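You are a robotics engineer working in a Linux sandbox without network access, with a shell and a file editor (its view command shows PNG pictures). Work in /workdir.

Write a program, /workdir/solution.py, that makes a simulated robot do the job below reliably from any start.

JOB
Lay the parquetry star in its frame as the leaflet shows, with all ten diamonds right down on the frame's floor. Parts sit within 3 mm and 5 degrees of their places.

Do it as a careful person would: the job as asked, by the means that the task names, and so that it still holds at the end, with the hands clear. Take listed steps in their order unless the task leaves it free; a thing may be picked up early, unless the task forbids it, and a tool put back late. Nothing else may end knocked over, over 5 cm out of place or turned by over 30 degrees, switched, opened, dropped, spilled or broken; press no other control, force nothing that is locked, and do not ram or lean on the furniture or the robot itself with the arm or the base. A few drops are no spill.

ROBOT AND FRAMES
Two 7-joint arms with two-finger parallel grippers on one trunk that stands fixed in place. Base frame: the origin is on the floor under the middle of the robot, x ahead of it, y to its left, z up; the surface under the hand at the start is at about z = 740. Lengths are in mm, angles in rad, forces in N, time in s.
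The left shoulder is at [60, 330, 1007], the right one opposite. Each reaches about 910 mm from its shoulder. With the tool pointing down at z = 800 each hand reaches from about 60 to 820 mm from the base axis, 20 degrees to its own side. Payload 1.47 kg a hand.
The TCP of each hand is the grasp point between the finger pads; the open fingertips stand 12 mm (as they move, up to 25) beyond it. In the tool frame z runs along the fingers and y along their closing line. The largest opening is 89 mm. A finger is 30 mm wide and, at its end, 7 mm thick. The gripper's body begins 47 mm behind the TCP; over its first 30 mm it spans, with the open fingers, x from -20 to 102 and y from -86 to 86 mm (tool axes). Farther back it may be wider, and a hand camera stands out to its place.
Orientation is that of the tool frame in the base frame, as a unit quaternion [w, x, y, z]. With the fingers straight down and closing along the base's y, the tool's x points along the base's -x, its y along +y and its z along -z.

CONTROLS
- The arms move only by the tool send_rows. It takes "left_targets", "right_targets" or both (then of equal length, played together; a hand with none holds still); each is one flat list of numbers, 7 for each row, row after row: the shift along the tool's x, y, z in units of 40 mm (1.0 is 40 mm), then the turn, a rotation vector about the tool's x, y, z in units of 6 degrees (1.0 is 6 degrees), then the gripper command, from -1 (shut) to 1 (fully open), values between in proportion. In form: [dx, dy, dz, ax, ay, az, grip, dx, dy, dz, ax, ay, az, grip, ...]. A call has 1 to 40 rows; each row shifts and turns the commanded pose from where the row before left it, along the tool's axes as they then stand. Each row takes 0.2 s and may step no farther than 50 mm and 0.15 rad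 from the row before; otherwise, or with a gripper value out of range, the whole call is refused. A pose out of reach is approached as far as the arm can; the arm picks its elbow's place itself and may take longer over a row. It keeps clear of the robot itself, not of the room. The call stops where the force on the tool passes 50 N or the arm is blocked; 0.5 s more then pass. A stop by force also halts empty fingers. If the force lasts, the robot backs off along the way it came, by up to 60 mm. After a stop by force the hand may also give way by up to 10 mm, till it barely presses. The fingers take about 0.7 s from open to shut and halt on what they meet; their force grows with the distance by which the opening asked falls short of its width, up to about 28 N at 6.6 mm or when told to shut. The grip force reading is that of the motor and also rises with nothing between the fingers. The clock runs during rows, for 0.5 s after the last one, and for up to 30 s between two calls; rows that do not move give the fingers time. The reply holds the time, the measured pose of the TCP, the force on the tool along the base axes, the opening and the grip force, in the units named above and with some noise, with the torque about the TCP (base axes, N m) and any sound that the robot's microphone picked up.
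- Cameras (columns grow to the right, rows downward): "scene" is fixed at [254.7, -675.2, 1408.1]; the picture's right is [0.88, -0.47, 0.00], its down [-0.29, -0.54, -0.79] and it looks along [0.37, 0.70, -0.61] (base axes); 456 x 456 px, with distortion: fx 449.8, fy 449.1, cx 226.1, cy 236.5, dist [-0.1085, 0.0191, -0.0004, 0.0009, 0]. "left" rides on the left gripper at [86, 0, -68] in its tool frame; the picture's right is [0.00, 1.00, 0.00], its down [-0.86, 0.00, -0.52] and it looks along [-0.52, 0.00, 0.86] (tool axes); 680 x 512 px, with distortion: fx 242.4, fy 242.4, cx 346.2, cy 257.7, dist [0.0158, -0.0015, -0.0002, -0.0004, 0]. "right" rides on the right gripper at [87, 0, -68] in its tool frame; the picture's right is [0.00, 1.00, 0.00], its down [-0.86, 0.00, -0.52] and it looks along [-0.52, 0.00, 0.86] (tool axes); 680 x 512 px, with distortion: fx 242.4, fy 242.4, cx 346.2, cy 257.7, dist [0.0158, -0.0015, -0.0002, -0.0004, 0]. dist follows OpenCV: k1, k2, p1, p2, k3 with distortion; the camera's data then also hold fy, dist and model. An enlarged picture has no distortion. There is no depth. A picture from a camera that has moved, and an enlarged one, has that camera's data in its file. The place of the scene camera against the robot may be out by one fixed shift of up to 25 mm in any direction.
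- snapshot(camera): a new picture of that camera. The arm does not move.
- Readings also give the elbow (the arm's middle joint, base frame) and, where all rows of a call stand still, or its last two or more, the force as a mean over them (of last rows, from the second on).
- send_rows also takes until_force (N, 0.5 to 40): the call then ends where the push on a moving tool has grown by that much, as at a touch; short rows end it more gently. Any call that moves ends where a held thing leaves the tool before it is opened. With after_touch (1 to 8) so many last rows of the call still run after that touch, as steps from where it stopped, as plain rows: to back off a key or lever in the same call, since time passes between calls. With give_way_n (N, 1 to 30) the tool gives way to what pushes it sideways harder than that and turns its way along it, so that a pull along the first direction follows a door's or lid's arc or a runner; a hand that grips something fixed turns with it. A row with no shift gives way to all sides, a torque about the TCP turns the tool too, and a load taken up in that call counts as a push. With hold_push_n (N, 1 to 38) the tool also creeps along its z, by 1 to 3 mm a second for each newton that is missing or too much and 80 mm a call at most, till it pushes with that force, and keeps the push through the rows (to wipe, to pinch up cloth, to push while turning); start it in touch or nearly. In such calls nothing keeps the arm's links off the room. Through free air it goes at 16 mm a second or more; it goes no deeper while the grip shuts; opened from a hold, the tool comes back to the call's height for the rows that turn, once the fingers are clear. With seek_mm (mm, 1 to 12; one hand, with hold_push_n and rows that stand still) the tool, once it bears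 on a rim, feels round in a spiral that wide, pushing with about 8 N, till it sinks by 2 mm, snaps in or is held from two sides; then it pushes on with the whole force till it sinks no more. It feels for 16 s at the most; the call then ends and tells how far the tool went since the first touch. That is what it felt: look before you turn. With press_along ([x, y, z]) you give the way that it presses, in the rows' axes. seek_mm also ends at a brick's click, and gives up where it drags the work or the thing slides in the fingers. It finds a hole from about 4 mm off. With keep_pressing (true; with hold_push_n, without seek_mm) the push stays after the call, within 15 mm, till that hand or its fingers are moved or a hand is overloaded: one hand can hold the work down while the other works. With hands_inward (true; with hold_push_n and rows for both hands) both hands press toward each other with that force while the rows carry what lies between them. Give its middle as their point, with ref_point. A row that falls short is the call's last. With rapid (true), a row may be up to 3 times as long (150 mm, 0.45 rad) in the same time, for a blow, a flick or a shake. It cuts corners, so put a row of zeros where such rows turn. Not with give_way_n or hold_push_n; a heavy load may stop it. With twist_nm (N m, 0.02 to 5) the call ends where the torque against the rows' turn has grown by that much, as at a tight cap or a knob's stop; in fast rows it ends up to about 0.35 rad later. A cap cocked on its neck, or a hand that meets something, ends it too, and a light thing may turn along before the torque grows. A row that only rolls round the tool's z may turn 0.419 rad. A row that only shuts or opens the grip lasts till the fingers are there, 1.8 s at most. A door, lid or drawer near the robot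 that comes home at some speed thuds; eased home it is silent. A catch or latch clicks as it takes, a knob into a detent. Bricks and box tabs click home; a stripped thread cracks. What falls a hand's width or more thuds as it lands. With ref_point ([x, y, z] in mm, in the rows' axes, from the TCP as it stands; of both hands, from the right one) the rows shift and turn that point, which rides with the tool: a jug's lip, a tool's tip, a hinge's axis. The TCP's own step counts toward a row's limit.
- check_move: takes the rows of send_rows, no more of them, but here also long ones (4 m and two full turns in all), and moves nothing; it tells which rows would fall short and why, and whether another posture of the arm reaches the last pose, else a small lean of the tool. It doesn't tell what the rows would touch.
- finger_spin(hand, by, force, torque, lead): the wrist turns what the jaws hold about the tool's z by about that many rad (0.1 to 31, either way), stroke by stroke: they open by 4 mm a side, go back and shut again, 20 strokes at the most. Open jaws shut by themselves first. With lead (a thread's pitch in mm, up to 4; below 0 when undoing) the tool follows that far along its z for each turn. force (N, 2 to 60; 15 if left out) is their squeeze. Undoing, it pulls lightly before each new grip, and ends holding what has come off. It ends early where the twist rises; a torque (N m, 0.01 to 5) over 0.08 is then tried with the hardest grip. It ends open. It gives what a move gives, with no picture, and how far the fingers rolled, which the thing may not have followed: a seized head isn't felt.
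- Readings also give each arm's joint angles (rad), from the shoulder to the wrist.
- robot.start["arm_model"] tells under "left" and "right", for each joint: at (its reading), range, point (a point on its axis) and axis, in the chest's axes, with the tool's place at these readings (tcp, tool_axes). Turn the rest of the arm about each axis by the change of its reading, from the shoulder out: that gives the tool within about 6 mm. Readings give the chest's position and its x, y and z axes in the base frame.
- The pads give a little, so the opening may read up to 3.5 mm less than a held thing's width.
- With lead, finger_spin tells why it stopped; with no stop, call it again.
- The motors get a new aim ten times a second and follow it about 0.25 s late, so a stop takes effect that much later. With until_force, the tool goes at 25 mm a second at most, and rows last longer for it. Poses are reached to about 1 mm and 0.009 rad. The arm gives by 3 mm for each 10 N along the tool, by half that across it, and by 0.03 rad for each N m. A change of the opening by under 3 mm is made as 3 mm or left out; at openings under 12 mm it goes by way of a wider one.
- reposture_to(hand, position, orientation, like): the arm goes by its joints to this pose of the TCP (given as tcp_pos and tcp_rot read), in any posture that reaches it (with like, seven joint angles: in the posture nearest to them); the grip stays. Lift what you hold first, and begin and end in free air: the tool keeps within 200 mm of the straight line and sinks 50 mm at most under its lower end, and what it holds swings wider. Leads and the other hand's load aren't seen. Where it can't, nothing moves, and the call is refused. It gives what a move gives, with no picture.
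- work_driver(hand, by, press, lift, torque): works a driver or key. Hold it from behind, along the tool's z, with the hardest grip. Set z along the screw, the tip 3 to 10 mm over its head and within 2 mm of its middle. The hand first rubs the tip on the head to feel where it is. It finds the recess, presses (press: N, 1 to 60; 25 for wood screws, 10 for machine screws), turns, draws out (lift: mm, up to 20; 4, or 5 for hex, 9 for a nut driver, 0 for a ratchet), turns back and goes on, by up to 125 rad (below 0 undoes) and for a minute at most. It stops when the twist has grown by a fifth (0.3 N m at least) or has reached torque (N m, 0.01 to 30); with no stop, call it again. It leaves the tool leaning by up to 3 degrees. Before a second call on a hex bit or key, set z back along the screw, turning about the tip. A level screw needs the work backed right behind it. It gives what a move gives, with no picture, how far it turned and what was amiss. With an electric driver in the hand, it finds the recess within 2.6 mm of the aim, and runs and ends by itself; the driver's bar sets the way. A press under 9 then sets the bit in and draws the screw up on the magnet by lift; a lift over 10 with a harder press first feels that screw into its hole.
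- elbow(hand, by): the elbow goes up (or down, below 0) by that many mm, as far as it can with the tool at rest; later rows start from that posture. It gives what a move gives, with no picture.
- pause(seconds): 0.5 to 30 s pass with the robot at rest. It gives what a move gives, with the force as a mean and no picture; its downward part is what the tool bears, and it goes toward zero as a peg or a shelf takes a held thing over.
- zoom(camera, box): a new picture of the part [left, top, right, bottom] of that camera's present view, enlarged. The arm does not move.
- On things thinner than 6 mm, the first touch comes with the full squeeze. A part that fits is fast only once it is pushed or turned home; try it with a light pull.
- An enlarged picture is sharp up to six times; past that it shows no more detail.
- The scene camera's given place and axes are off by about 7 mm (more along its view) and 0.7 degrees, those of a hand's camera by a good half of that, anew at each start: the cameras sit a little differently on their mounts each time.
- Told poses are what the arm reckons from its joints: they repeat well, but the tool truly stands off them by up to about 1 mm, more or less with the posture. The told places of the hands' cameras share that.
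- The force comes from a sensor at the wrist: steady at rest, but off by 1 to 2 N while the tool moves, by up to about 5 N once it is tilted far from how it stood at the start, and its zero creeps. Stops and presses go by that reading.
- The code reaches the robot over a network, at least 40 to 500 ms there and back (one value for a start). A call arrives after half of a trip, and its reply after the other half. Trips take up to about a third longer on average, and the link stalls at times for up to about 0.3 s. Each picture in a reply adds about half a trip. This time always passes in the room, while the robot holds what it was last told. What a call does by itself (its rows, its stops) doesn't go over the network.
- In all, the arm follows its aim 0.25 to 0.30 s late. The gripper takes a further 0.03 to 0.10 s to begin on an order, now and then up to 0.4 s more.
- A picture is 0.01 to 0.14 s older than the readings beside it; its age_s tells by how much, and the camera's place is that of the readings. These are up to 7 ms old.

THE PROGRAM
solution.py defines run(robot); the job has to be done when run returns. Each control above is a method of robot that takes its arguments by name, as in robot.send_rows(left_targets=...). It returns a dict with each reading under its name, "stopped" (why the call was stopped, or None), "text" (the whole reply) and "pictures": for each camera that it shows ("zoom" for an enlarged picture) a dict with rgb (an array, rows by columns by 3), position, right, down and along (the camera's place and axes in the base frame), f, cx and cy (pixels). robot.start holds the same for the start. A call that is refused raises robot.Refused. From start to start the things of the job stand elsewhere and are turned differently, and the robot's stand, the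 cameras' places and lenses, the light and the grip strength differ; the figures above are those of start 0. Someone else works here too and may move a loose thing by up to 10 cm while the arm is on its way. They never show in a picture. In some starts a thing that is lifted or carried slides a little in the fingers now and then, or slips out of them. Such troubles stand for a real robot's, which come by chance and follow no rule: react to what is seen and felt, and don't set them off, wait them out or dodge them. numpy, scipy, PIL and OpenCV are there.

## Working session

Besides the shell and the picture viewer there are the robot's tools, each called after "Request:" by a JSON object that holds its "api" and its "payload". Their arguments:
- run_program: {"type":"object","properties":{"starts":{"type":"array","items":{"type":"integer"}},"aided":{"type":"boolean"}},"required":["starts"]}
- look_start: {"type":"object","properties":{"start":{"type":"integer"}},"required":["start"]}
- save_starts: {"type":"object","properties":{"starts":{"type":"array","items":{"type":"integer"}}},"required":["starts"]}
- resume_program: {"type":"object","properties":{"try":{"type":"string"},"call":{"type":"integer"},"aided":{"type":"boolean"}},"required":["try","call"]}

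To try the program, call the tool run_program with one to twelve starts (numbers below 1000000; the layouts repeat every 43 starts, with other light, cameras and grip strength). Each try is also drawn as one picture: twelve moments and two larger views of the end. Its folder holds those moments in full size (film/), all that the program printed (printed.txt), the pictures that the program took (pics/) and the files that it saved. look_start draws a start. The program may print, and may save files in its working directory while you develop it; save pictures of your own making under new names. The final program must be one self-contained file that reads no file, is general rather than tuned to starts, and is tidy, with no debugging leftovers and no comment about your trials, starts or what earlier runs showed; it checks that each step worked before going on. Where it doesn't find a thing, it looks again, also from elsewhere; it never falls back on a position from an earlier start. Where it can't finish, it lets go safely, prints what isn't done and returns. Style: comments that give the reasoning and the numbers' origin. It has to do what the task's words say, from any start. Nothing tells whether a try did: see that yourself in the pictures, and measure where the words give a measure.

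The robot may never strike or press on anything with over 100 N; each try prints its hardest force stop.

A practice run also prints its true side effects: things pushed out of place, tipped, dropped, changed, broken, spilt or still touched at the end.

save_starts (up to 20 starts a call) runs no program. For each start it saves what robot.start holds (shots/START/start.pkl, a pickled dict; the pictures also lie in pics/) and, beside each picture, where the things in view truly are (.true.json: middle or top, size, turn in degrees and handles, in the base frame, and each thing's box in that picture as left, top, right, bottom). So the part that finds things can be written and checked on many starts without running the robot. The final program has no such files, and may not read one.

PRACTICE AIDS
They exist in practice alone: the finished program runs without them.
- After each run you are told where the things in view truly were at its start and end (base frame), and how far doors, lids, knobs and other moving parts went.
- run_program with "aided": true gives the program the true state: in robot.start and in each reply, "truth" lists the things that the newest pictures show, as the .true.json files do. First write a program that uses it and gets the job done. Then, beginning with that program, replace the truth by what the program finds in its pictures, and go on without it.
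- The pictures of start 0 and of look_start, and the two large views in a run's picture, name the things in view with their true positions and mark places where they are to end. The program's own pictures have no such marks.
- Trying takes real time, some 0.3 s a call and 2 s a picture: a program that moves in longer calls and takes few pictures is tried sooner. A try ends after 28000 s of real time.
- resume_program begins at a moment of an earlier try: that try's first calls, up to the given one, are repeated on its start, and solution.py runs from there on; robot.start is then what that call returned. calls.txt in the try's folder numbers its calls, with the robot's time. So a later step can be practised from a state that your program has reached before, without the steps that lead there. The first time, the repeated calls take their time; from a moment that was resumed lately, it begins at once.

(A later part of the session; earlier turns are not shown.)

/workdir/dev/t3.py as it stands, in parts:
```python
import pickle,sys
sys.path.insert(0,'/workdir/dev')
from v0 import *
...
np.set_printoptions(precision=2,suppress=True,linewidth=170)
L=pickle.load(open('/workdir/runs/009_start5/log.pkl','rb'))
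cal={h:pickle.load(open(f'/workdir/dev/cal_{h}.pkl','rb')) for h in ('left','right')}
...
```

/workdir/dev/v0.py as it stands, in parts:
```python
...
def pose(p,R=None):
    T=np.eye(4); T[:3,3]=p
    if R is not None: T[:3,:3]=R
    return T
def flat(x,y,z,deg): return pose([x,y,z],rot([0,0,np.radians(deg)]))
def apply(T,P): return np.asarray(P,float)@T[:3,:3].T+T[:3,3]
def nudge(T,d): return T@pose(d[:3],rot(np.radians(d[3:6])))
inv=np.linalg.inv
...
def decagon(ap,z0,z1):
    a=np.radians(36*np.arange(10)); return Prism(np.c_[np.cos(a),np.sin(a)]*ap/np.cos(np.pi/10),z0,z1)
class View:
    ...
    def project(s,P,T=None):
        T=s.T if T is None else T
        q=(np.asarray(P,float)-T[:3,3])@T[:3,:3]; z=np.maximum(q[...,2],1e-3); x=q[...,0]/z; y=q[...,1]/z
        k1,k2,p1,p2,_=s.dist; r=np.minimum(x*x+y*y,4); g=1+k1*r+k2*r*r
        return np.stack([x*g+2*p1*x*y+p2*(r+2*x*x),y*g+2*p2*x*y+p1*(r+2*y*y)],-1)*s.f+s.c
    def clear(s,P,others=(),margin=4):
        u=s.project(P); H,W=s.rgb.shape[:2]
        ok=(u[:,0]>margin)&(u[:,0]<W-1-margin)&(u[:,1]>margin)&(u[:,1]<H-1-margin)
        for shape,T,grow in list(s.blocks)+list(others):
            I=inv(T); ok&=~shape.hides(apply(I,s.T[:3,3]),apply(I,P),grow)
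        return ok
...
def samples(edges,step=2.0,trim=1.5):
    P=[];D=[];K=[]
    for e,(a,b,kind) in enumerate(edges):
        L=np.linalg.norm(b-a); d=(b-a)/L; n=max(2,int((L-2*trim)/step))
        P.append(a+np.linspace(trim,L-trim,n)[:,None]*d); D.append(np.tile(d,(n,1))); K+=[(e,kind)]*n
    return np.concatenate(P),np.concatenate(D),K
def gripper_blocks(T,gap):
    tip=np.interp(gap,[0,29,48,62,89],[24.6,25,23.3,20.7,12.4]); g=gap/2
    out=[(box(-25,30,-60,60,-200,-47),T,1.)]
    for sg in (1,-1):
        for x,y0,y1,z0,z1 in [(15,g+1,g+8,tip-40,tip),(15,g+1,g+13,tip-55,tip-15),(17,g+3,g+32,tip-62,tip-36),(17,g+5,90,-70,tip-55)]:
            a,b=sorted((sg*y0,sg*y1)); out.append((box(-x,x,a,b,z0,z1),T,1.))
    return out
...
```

View /workdir/m.png

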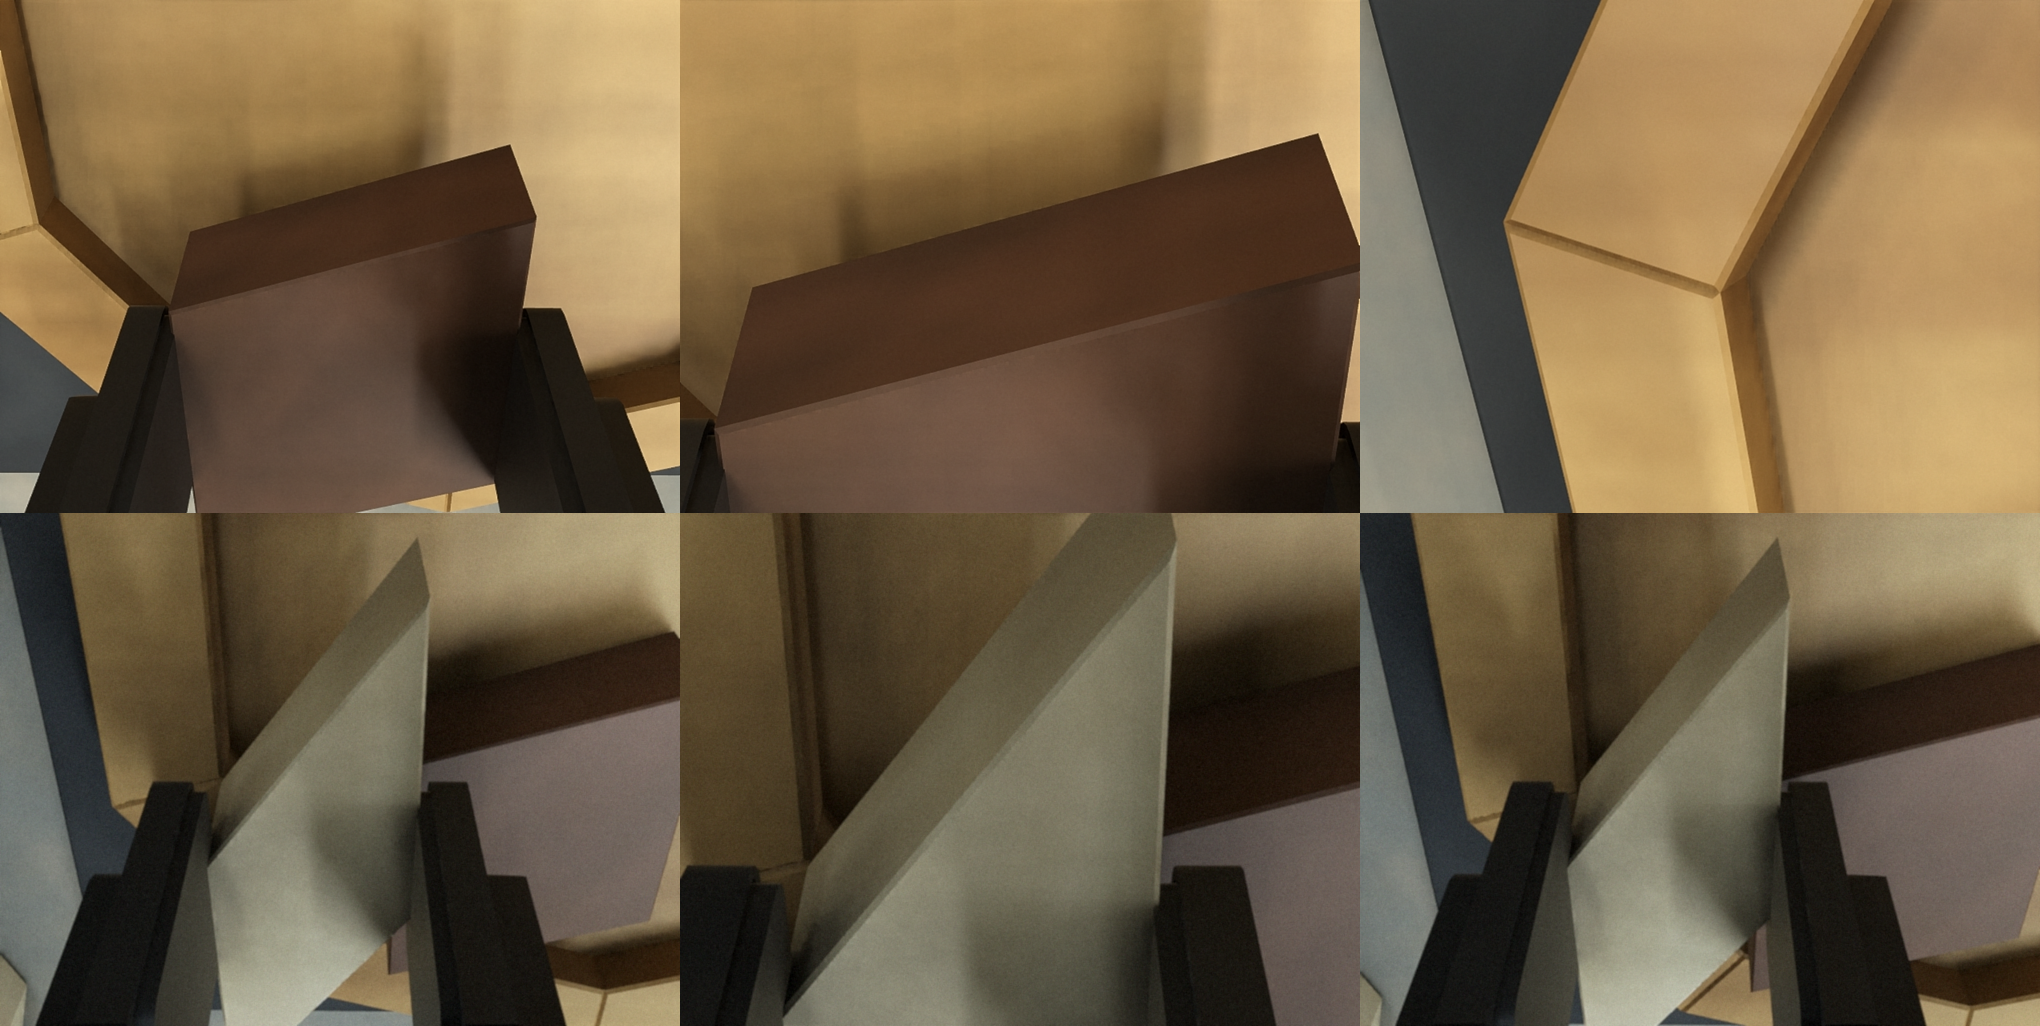

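```bash
cd /workdir; cat > dev/v1.py <<'EOF'
from v0 import *
import v0
CFG=dict(gamma=1.0)
def edges_of(s,eye,c,sure=False):
    front=s.N@eye>s.d; n=len(s.V); C=s.corners; out=[]; Z=np.zeros(3); up=np.array([0,0,1.])
    for i in range(n):
        j=(i+1)%n; N=s.N[i]
        if (N+up)@(eye-C[i])>0:
            if sure and not front[i]: out.append((C[i]-c*up,C[j]-c*up,Z))
            else: out.append((C[i]-c*(N+up)/2,C[j]-c*(N+up)/2,c*(N-up)/2))
        elif front[n]: out.append((C[i]-c*N,C[j]-c*N,Z))
        if front[i]: out.append((C[n+j],C[n+i],Z))
        if front[i]!=front[j]: out.append((C[j],C[n+j],Z))
    return out
def find(s,P,D,reach):
    u=s.project(P); t=s.project(P+D*0.5)-u; t/=np.linalg.norm(t,axis=1)[:,None]+1e-9
    n=np.c_[-t[:,1],t[:,0]]
    px=s.f[0]/np.maximum((P-s.T[:3,3])@s.T[:3,2],1)
    w=np.maximum(reach*px,1.6); m=int(np.ceil(w.max()*2))+8
    k=np.arange(-m,m+1)*0.5
    prof=0; img=s.rgb.astype(np.float32)
    for a in range(-3,4):
        g=((u+a*t)[:,None]+k[None,:,None]*n[:,None]).astype(np.float32)
        prof=prof+cv2.remap(img,g[...,0],g[...,1],cv2.INTER_LINEAR,borderMode=cv2.BORDER_REPLICATE)/7
    G=CFG['gamma']
    level=gaussian_filter1d(prof.mean(2),8,axis=1)+4
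    gr=gaussian_filter1d((prof+4)**G,1.6,axis=1,order=1)*2/G
    lum=gr.mean(2,keepdims=True)
    mag=np.sqrt(lum[...,0]**2+3*((gr-lum)**2).sum(2))
    nrm=0.5*level**(0.5-G)
    peak=np.zeros_like(mag,bool); peak[:,1:-1]=(mag[:,1:-1]>=mag[:,:-2])&(mag[:,1:-1]>mag[:,2:])
    sc=mag*nrm*peak*np.exp(-0.5*(k/w[:,None]*1.3)**2)*(np.abs(k)<=w[:,None])
    i=np.clip(sc.argmax(1),1,len(k)-2); r=np.arange(len(i))
    a,b,c=mag[r,i-1],mag[r,i],mag[r,i+1]
    off=k[i]+0.25*np.clip((a-c)/np.minimum(a-2*b+c,-1e-9),-1,1)
    return u+off[:,None]*n,n,np.where(sc[r,i]>0,b*nrm[r,i],0),px
def fit(views,poses,edges_of,sigma,reaches,others=(),x=None,floor=0.08):
    sigma=np.asarray(sigma,float); x=np.zeros(len(sigma)) if x is None else x.copy()
    for reach in reaches:
        obs=[]
        for v,(C,T) in zip(views,poses(x)):
            v.T=C
            P,D,K=samples(edges_of(apply(inv(T),C[:3,3]))); S=np.array([k[1] for k in K]); K=np.array([k[0] for k in K])
            ok=v.clear(apply(T,P),others); P,D,K,S=P[ok],D[ok],K[ok],S[ok]
            u,n,st,px=find(v,apply(T,P),D@T[:3,:3].T,reach+np.linalg.norm(S,axis=1))
            sl=np.abs(((v.project(apply(T,P+S))-v.project(apply(T,P)))*n).sum(1))/px
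            obs.append((P,u,n,st,px,K,sl))
        def res(x): return np.concatenate([((v.project(apply(T,o[0]),C)-o[1])*o[2]).sum(1)/o[4] for v,(C,T),o in zip(views,poses(x),obs)])
        st=np.concatenate([o[3] for o in obs]); sl=np.concatenate([o[6] for o in obs]); r=res(x)
        J=np.stack([(res(x+d*1e-3)-r)/1e-3 for d in np.eye(len(x))],1)
        x1=x.copy()
        for it in range(6):
            e=r+J@(x1-x); s=reach*(0.7 if it<2 else 0.4)+2*sl
            w=np.clip(st/0.3,0,1)*(st>floor)/(1+(e/s)**2)**2/(20*(0.05**2+sl**2+(0.1*reach-0.04)**2))
            x1=np.linalg.solve(J.T@(J*w[:,None])+np.diag(sigma**-2.),J.T@(w*(J@x-r)))
        x=x1
    return x,res(x),st,obs
EOF
cat > dev/t4.py <<'EOF'
import pickle,sys
sys.path.insert(0,'/workdir/dev')
from v1 import *
np.set_printoptions(precision=2,suppress=True,linewidth=170)
L=pickle.load(open('/workdir/runs/009_start5/log.pkl','rb'))
L2=pickle.load(open('/workdir/runs/010_start5/log.pkl','rb'))
def frame_edges(eye,ao=97.94+.1,ai=77.3,c=0.8):
    E=edges_of(decagon(ao,-18,0),eye,c,True); inn=decagon(ai,-10,0); up=np.array([0,0,1.])
    for i in range(10):
        N=-inn.N[i]; a,b=inn.corners[i],inn.corners[(i+1)%10]
        E.append((a-c*(N+up)/2,b-c*(N+up)/2,c*(N-up)/2) if (N+up)@(eye-a)>0 else (a-c*N,b-c*N,0*N))
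    return E
for G in (0.5,1,2.2):
  CFG['gamma']=G
  for h in ('left','right'):
    V=[]
    for l in L:
        if l['h']==h and l['tag']=='cal':
            v=View(l['pic']); v.blocks=gripper_blocks(pose(*l['pose']),l['gap']); V.append(v)
    def poses(x):
        F=flat(585+x[6],x[7],761+x[8],x[9]); F[:3,:2]*=1+x[10]/98
        return [(nudge(v.told,x[:6]),F) for v in V]
    x,r,st,obs=fit(V,poses,frame_edges,[4,4,4,.4,.4,.4,30,30,2,10,1],[8,4,2,1,.5,.4])
    sl=np.concatenate([o[6] for o in obs])
    print(G,h,x,'outer mad',np.median(np.abs(r[sl==0])).round(3),'inner',np.percentile(r[sl>0],[10,50,90]),np.median(sl[sl>0]).round(2))
EOF
time python3 dev/t4.py
```

```text
0.5 left [-0.73 -3.04 -1.63 -0.04  0.08 -0.34  0.91  0.44  0.15 -0.11 -0.26] outer mad 0.042 inner [-0.07  0.57  0.76] 0.55
0.5 right [ 4.55  1.63  4.33 -0.24 -0.2   0.15  0.04  0.74 -0.59 -0.25  0.17] outer mad 0.065 inner [0.03 0.74 3.29] 0.56
1 left [-0.74 -3.07 -1.61 -0.05  0.08 -0.34  0.93  0.44  0.15 -0.12 -0.35] outer mad 0.044 inner [-0.19  0.47  0.62] 0.55
1 right [ 4.55  1.67  4.45 -0.25 -0.2   0.15  0.06  0.76 -0.4  -0.27 -0.09] outer mad 0.061 inner [-0.07  0.59  0.8 ] 0.56
2.2 left [-0.75 -3.21 -1.54 -0.07  0.07 -0.33  0.96  0.46  0.13 -0.14 -0.54] outer mad 0.058 inner [-0.44  0.22  0.4 ] 0.55
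2.2 right [ 4.57  1.74  4.69 -0.25 -0.2   0.15  0.08  0.79 -0.12 -0.29 -0.56] outer mad 0.055 inner [-0.35  0.23  0.49] 0.55
real	0m3.329s
user	0m3.291s
sys	0m0.152s
```

```bash
cd /workdir; ls; ls dev runs; cat dev/lib0.py dev/lib1.py; cat dev/v0.py dev/v1.py
```

```text
dev
m.png
m1.png
pics
runs
shots
solution.py
start0
dev:
cal_left.pkl
cal_right.pkl
e1.py
e2.py
e3.py
e4.py
lib0.py
lib1.py
mont.py
t1.py
t2.py
t3.py
t4.py
truth.py
v0.py
v1.py

runs:
002_start1
005_start0
006_start0
007_start0
008_start0
009_start5
010_start5
import numpy as np, pickle
from scipy.spatial.transform import Rotation as Rot
def quat2R(q): return Rot.from_quat([q[1],q[2],q[3],q[0]]).as_matrix()
def R2quat(R):
    q=Rot.from_matrix(R).as_quat(); return [float(q[3]),float(q[0]),float(q[1]),float(q[2])]
DOWN=np.diag([-1.,1.,-1.])
def Rz(a): return Rot.from_rotvec([0,0,a]).as_matrix()
def tool(psi,lean=0): return Rz(np.radians(psi))@DOWN@Rot.from_rotvec([0,np.radians(lean),0]).as_matrix()
class Bot:
    def __init__(s,robot):
        s.r=robot; s.last=robot.start; s.grip={'left':1.,'right':1.}; s.log=[]
    def pose(s,h): return np.array(s.last[h+'_tcp_pos']),quat2R(s.last[h+'_tcp_rot'])
    def rows(s,h,p,R,step=40,n=None,tail=0):
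        p0,R0=s.pose(h); p=np.array(p,float)
        rv=Rot.from_matrix(R0.T@R).as_rotvec()
        n=n or int(max(1,np.ceil(np.linalg.norm(p-p0)/step),np.ceil(np.linalg.norm(rv)/0.14)))
        out=[];Rc=R0
        for i in range(n):
            out+=list(Rc.T@(p-p0)/n/40)+list(np.degrees(rv/n)/6)+[s.grip[h]]
            Rc=Rc@Rot.from_rotvec(rv/n).as_matrix()
        out+=([0]*6+[s.grip[h]])*tail
        return [float(v) for v in out]
    def go(s,h,p,R,step=40,n=None,tail=0,**kw):
        r=s.r.send_rows(**{h+'_targets':s.rows(h,p,R,step,n,tail)},**kw); s.last=r
        p1,R1=s.pose(h)
        print(h,'t',r['time_s'],'at',p1,'err',np.round(p1-p,2),np.round(np.degrees(Rot.from_matrix(R1@R.T).as_rotvec()),2),'F',r[h+'_force'],'gap',r[h+'_finger_gap'],r['stopped'],list(r['pictures']),r[h+'_joint angles'])
        return r
    def setgrip(s,h,g,n=4):
        s.grip[h]=g
        r=s.r.send_rows(**{h+'_targets':([0]*6+[g])*n}); s.last=r
        print('grip',g,'t',r['time_s'],r[h+'_finger_gap'],r[h+'_grip_force'],r[h+'_tcp_pos'],r[h+'_force'],list(r['pictures']))
        return r
    def zoom(s,h,box,tag=''):
        r=s.r.zoom(camera=h,box=[int(b) for b in box]); p=r['pictures']['zoom']
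        s.log.append(dict(h=h,tag=tag,pic=p,pose=s.pose(h) if h!='scene' else None,gap=s.last.get(h+'_finger_gap')))
        return p
    def save(s): pickle.dump(s.log,open('log.pkl','wb'))
class Bot2(Bot):
    def __init__(s,robot):
        Bot.__init__(s,robot); s.cmd={h:Bot.pose(s,h) for h in ('left','right')}
    def go(s,h,p,R,step=40,n=None,tail=0,**kw):
        p0,R0=s.cmd[h]; p=np.array(p,float)
        rv=Rot.from_matrix(R0.T@R).as_rotvec()
        n=n or int(max(1,np.ceil(np.linalg.norm(p-p0)/step),np.ceil(np.linalg.norm(rv)/0.14)))
        out=[];Rc=R0
        for i in range(n):
            out+=list(Rc.T@(p-p0)/n/40)+list(np.degrees(rv/n)/6)+[s.grip[h]]
            Rc=Rc@Rot.from_rotvec(rv/n).as_matrix()
        out+=([0]*6+[s.grip[h]])*tail
        r=s.r.send_rows(**{h+'_targets':[float(v) for v in out]},**kw); s.last=r
        p1,R1=s.pose(h)
        s.cmd[h]=(p,R) if not r['stopped'] and np.linalg.norm(p1-p)<2.5 else (p1,R1)
        print(h,'t',r['time_s'],'at',p1,'err',np.round(p1-p,2),np.round(np.degrees(Rot.from_matrix(R1@R.T).as_rotvec()),2),'F',r[h+'_force'],'gap',r[h+'_finger_gap'],r['stopped'])
        return r
    def look(s,h,pts,tag=''):
        p,R=s.pose(h); c=p+R@[86.5,0,-68]
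        A=np.array([[0,1,0],[-.855,0,-.519],[-.519,0,.855]])@R.T
        q=(np.array(pts)-c)@A.T; u=q[:,:2]/q[:,2:]*242.4+[346,258]
        lo=np.maximum(u.min(0)-12,0); hi=np.minimum(u.max(0)+12,[680,512])
        return s.zoom(h,[lo[0],lo[1],hi[0],hi[1]],tag)
    def snap(s,h,tag=''):
        p=s.r.snapshot(camera=h)['pictures'][h]
        s.log.append(dict(h=h,tag=tag,pic=p,pose=s.pose(h),gap=s.last.get(h+'_finger_gap')))
def ring(c,r,z): return [[c[0]+r*np.cos(a),c[1]+r*np.sin(a),z] for a in np.arange(10)*np.pi/5]
def G(gap): return gap/44.4-1
import numpy as np, cv2
from scipy.spatial.transform import Rotation as Rot
from scipy.ndimage import gaussian_filter1d
def rot(v): return cv2.Rodrigues(np.asarray(v,float))[0]
def rotvec(R): return Rot.from_matrix(R).as_rotvec()
def pose(p,R=None):
    T=np.eye(4); T[:3,3]=p
    if R is not None: T[:3,:3]=R
    return T
def flat(x,y,z,deg): return pose([x,y,z],rot([0,0,np.radians(deg)]))
def apply(T,P): return np.asarray(P,float)@T[:3,:3].T+T[:3,3]
def nudge(T,d): return T@pose(d[:3],rot(np.radians(d[3:6])))
inv=np.linalg.inv
class Prism:
    def __init__(s,outline,z0,z1):
        s.V=np.array(outline,float); s.z0,s.z1=z0,z1
        e=np.roll(s.V,-1,0)-s.V; n=np.c_[e[:,1],-e[:,0]]; n/=np.linalg.norm(n,axis=1)[:,None]
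        s.N=np.r_[np.c_[n,np.zeros(len(n))],[[0,0,1],[0,0,-1]]]
        s.d=np.r_[(n*s.V).sum(1),z1,-z0]
        s.corners=np.r_[np.c_[s.V,np.full(len(n),z1)],np.c_[s.V,np.full(len(n),z0)]]
    def edges(s,eye):
        front=s.N@eye>s.d; n=len(s.V); out=[]
        C=s.corners
        for i in range(n):
            j=(i+1)%n
            if front[i] or front[n]: out.append((C[i],C[j],'crease' if front[i] and front[n] else 'top'))
            if front[i] or front[n+1]: out.append((C[n+j],C[n+i],'foot'))
            if front[i]!=front[j]: out.append((C[j],C[n+j],'vert') if front[j] else (C[n+j],C[j],'vert'))
        return out
    def hides(s,eye,P,grow=0.):
        a=s.d+grow-s.N@eye; b=(P-eye)@s.N.T
        with np.errstate(divide='ignore',invalid='ignore'): t=a/b
        lo=np.where(b<0,t,0).max(1); hi=np.where(b>0,t,1).min(1)
        return np.maximum(lo,0)<np.minimum(hi,1)
def box(x0,x1,y0,y1,z0,z1): return Prism([[x0,y0],[x1,y0],[x1,y1],[x0,y1]],z0,z1)
def rhombus(half,inset=0.3,side=50.):
    h=np.radians(half); a=side*np.cos(h)-inset/np.sin(h); b=a*np.tan(h)
    return Prism([[a,0],[0,b],[-a,0],[0,-b]],-10,10)
def decagon(ap,z0,z1):
    a=np.radians(36*np.arange(10)); return Prism(np.c_[np.cos(a),np.sin(a)]*ap/np.cos(np.pi/10),z0,z1)
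class View:
    def __init__(s,pic):
        s.rgb=pic['rgb']; s.img=np.sqrt(pic['rgb'].astype(np.float32)+4)
        s.told=pose(pic['position'],Rot.from_matrix(np.c_[pic['right'],pic['down'],pic['along']]).as_matrix())
        s.T=s.told; s.f=np.array([pic['f'],pic.get('fy',pic['f'])]); s.c=np.array([pic['cx'],pic['cy']]); s.dist=pic.get('dist',np.zeros(5))
        s.blocks=[]
    def project(s,P,T=None):
        T=s.T if T is None else T
        q=(np.asarray(P,float)-T[:3,3])@T[:3,:3]; z=np.maximum(q[...,2],1e-3); x=q[...,0]/z; y=q[...,1]/z
        k1,k2,p1,p2,_=s.dist; r=np.minimum(x*x+y*y,4); g=1+k1*r+k2*r*r
        return np.stack([x*g+2*p1*x*y+p2*(r+2*x*x),y*g+2*p2*x*y+p1*(r+2*y*y)],-1)*s.f+s.c
    def clear(s,P,others=(),margin=4):
        u=s.project(P); H,W=s.rgb.shape[:2]
        ok=(u[:,0]>margin)&(u[:,0]<W-1-margin)&(u[:,1]>margin)&(u[:,1]<H-1-margin)
        for shape,T,grow in list(s.blocks)+list(others):
            I=inv(T); ok&=~shape.hides(apply(I,s.T[:3,3]),apply(I,P),grow)
        return ok
    def find(s,P,D,reach):
        u=s.project(P); t=s.project(P+D*0.5)-u; t/=np.linalg.norm(t,axis=1)[:,None]+1e-9
        n=np.c_[-t[:,1],t[:,0]]
        px=s.f[0]/np.maximum((P-s.T[:3,3])@s.T[:3,2],1)
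        w=np.maximum(reach*px,1.6); m=int(np.ceil(w.max()*2))+8
        k=np.arange(-m,m+1)*0.5
        prof=0
        for a in (-2,-1,0,1,2):
            g=(u+a*t)[:,None]+k[None,:,None]*n[:,None]
            prof=prof+cv2.remap(s.img,g[...,0].astype(np.float32),g[...,1].astype(np.float32),cv2.INTER_LINEAR,borderMode=cv2.BORDER_REPLICATE)/5
        gr=gaussian_filter1d(prof,1.6,axis=1,order=1)*2
        lum=gr.mean(2,keepdims=True)
        mag=np.sqrt(lum[...,0]**2+3*((gr-lum)**2).sum(2))
        peak=np.zeros_like(mag,bool); peak[:,1:-1]=(mag[:,1:-1]>=mag[:,:-2])&(mag[:,1:-1]>mag[:,2:])
        sc=mag*peak*np.exp(-0.5*(k/w[:,None]*1.3)**2)*(np.abs(k)<=w[:,None])
        i=np.clip(sc.argmax(1),1,len(k)-2); r=np.arange(len(i))
        a,b,c=mag[r,i-1],mag[r,i],mag[r,i+1]
        off=k[i]+0.25*np.clip((a-c)/np.minimum(a-2*b+c,-1e-9),-1,1)
        return u+off[:,None]*n,n,np.where(sc[r,i]>0,b,0),px
def samples(edges,step=2.0,trim=1.5):
    P=[];D=[];K=[]
    for e,(a,b,kind) in enumerate(edges):
        L=np.linalg.norm(b-a); d=(b-a)/L; n=max(2,int((L-2*trim)/step))
        P.append(a+np.linspace(trim,L-trim,n)[:,None]*d); D.append(np.tile(d,(n,1))); K+=[(e,kind)]*n
    return np.concatenate(P),np.concatenate(D),K
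def gripper_blocks(T,gap):
    tip=np.interp(gap,[0,29,48,62,89],[24.6,25,23.3,20.7,12.4]); g=gap/2
    out=[(box(-25,30,-60,60,-200,-47),T,1.)]
    for sg in (1,-1):
        for x,y0,y1,z0,z1 in [(15,g+1,g+8,tip-40,tip),(15,g+1,g+13,tip-55,tip-15),(17,g+3,g+32,tip-62,tip-36),(17,g+5,90,-70,tip-55)]:
            a,b=sorted((sg*y0,sg*y1)); out.append((box(-x,x,a,b,z0,z1),T,1.))
    return out
def fit(views,poses,edges_of,sigma,reaches,others=(),x=None,floor=0.08):
    sigma=np.asarray(sigma,float); x=np.zeros(len(sigma)) if x is None else x.copy()
    for reach in reaches:
        obs=[]
        for v,(C,T) in zip(views,poses(x)):
            v.T=C
            P,D,K=samples(edges_of(apply(inv(T),C[:3,3]))); K=np.array([k[0] for k in K])
            ok=v.clear(apply(T,P),others); P,D,K=P[ok],D[ok],K[ok]
            u,n,st,px=v.find(apply(T,P),D@T[:3,:3].T,reach)
            obs.append((P,u,n,st,px,K))
        def res(x): return np.concatenate([((v.project(apply(T,o[0]),C)-o[1])*o[2]).sum(1)/o[4] for v,(C,T),o in zip(views,poses(x),obs)])
        st=np.concatenate([o[3] for o in obs]); r=res(x)
        J=np.stack([(res(x+d*1e-3)-r)/1e-3 for d in np.eye(len(x))],1)
        x1=x.copy()
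        for it in range(6):
            e=r+J@(x1-x); s=reach*(0.5 if it<2 else 0.25)
            w=np.clip(st/0.3,0,1)*(st>floor)/(1+(e/s)**2)**2/0.25**2
            x1=np.linalg.solve(J.T@(J*w[:,None])+np.diag(sigma**-2.),J.T@(w*(J@x-r)))
        x=x1
    return x,res(x),st,obs
from v0 import *
import v0
CFG=dict(gamma=1.0)
def edges_of(s,eye,c,sure=False):
    front=s.N@eye>s.d; n=len(s.V); C=s.corners; out=[]; Z=np.zeros(3); up=np.array([0,0,1.])
    for i in range(n):
        j=(i+1)%n; N=s.N[i]
        if (N+up)@(eye-C[i])>0:
            if sure and not front[i]: out.append((C[i]-c*up,C[j]-c*up,Z))
            else: out.append((C[i]-c*(N+up)/2,C[j]-c*(N+up)/2,c*(N-up)/2))
        elif front[n]: out.append((C[i]-c*N,C[j]-c*N,Z))
        if front[i]: out.append((C[n+j],C[n+i],Z))
        if front[i]!=front[j]: out.append((C[j],C[n+j],Z))
    return out
def find(s,P,D,reach):
    u=s.project(P); t=s.project(P+D*0.5)-u; t/=np.linalg.norm(t,axis=1)[:,None]+1e-9
    n=np.c_[-t[:,1],t[:,0]]
    px=s.f[0]/np.maximum((P-s.T[:3,3])@s.T[:3,2],1)
    w=np.maximum(reach*px,1.6); m=int(np.ceil(w.max()*2))+8
    k=np.arange(-m,m+1)*0.5
    prof=0; img=s.rgb.astype(np.float32)
    for a in range(-3,4):
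        g=((u+a*t)[:,None]+k[None,:,None]*n[:,None]).astype(np.float32)
        prof=prof+cv2.remap(img,g[...,0],g[...,1],cv2.INTER_LINEAR,borderMode=cv2.BORDER_REPLICATE)/7
    G=CFG['gamma']
    level=gaussian_filter1d(prof.mean(2),8,axis=1)+4
    gr=gaussian_filter1d((prof+4)**G,1.6,axis=1,order=1)*2/G
    lum=gr.mean(2,keepdims=True)
    mag=np.sqrt(lum[...,0]**2+3*((gr-lum)**2).sum(2))
    nrm=0.5*level**(0.5-G)
    peak=np.zeros_like(mag,bool); peak[:,1:-1]=(mag[:,1:-1]>=mag[:,:-2])&(mag[:,1:-1]>mag[:,2:])
    sc=mag*nrm*peak*np.exp(-0.5*(k/w[:,None]*1.3)**2)*(np.abs(k)<=w[:,None])
    i=np.clip(sc.argmax(1),1,len(k)-2); r=np.arange(len(i))
    a,b,c=mag[r,i-1],mag[r,i],mag[r,i+1]
    off=k[i]+0.25*np.clip((a-c)/np.minimum(a-2*b+c,-1e-9),-1,1)
    return u+off[:,None]*n,n,np.where(sc[r,i]>0,b*nrm[r,i],0),px
def fit(views,poses,edges_of,sigma,reaches,others=(),x=None,floor=0.08):
    sigma=np.asarray(sigma,float); x=np.zeros(len(sigma)) if x is None else x.copy()
    for reach in reaches:
        obs=[]
        for v,(C,T) in zip(views,poses(x)):
            v.T=C
            P,D,K=samples(edges_of(apply(inv(T),C[:3,3]))); S=np.array([k[1] for k in K]); K=np.array([k[0] for k in K])
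            ok=v.clear(apply(T,P),others); P,D,K,S=P[ok],D[ok],K[ok],S[ok]
            u,n,st,px=find(v,apply(T,P),D@T[:3,:3].T,reach+np.linalg.norm(S,axis=1))
            sl=np.abs(((v.project(apply(T,P+S))-v.project(apply(T,P)))*n).sum(1))/px
            obs.append((P,u,n,st,px,K,sl))
        def res(x): return np.concatenate([((v.project(apply(T,o[0]),C)-o[1])*o[2]).sum(1)/o[4] for v,(C,T),o in zip(views,poses(x),obs)])
        st=np.concatenate([o[3] for o in obs]); sl=np.concatenate([o[6] for o in obs]); r=res(x)
        J=np.stack([(res(x+d*1e-3)-r)/1e-3 for d in np.eye(len(x))],1)
        x1=x.copy()
        for it in range(6):
            e=r+J@(x1-x); s=reach*(0.7 if it<2 else 0.4)+2*sl
            w=np.clip(st/0.3,0,1)*(st>floor)/(1+(e/s)**2)**2/(20*(0.05**2+sl**2+(0.1*reach-0.04)**2))
            x1=np.linalg.solve(J.T@(J*w[:,None])+np.diag(sigma**-2.),J.T@(w*(J@x-r)))
        x=x1
    return x,res(x),st,obs
```

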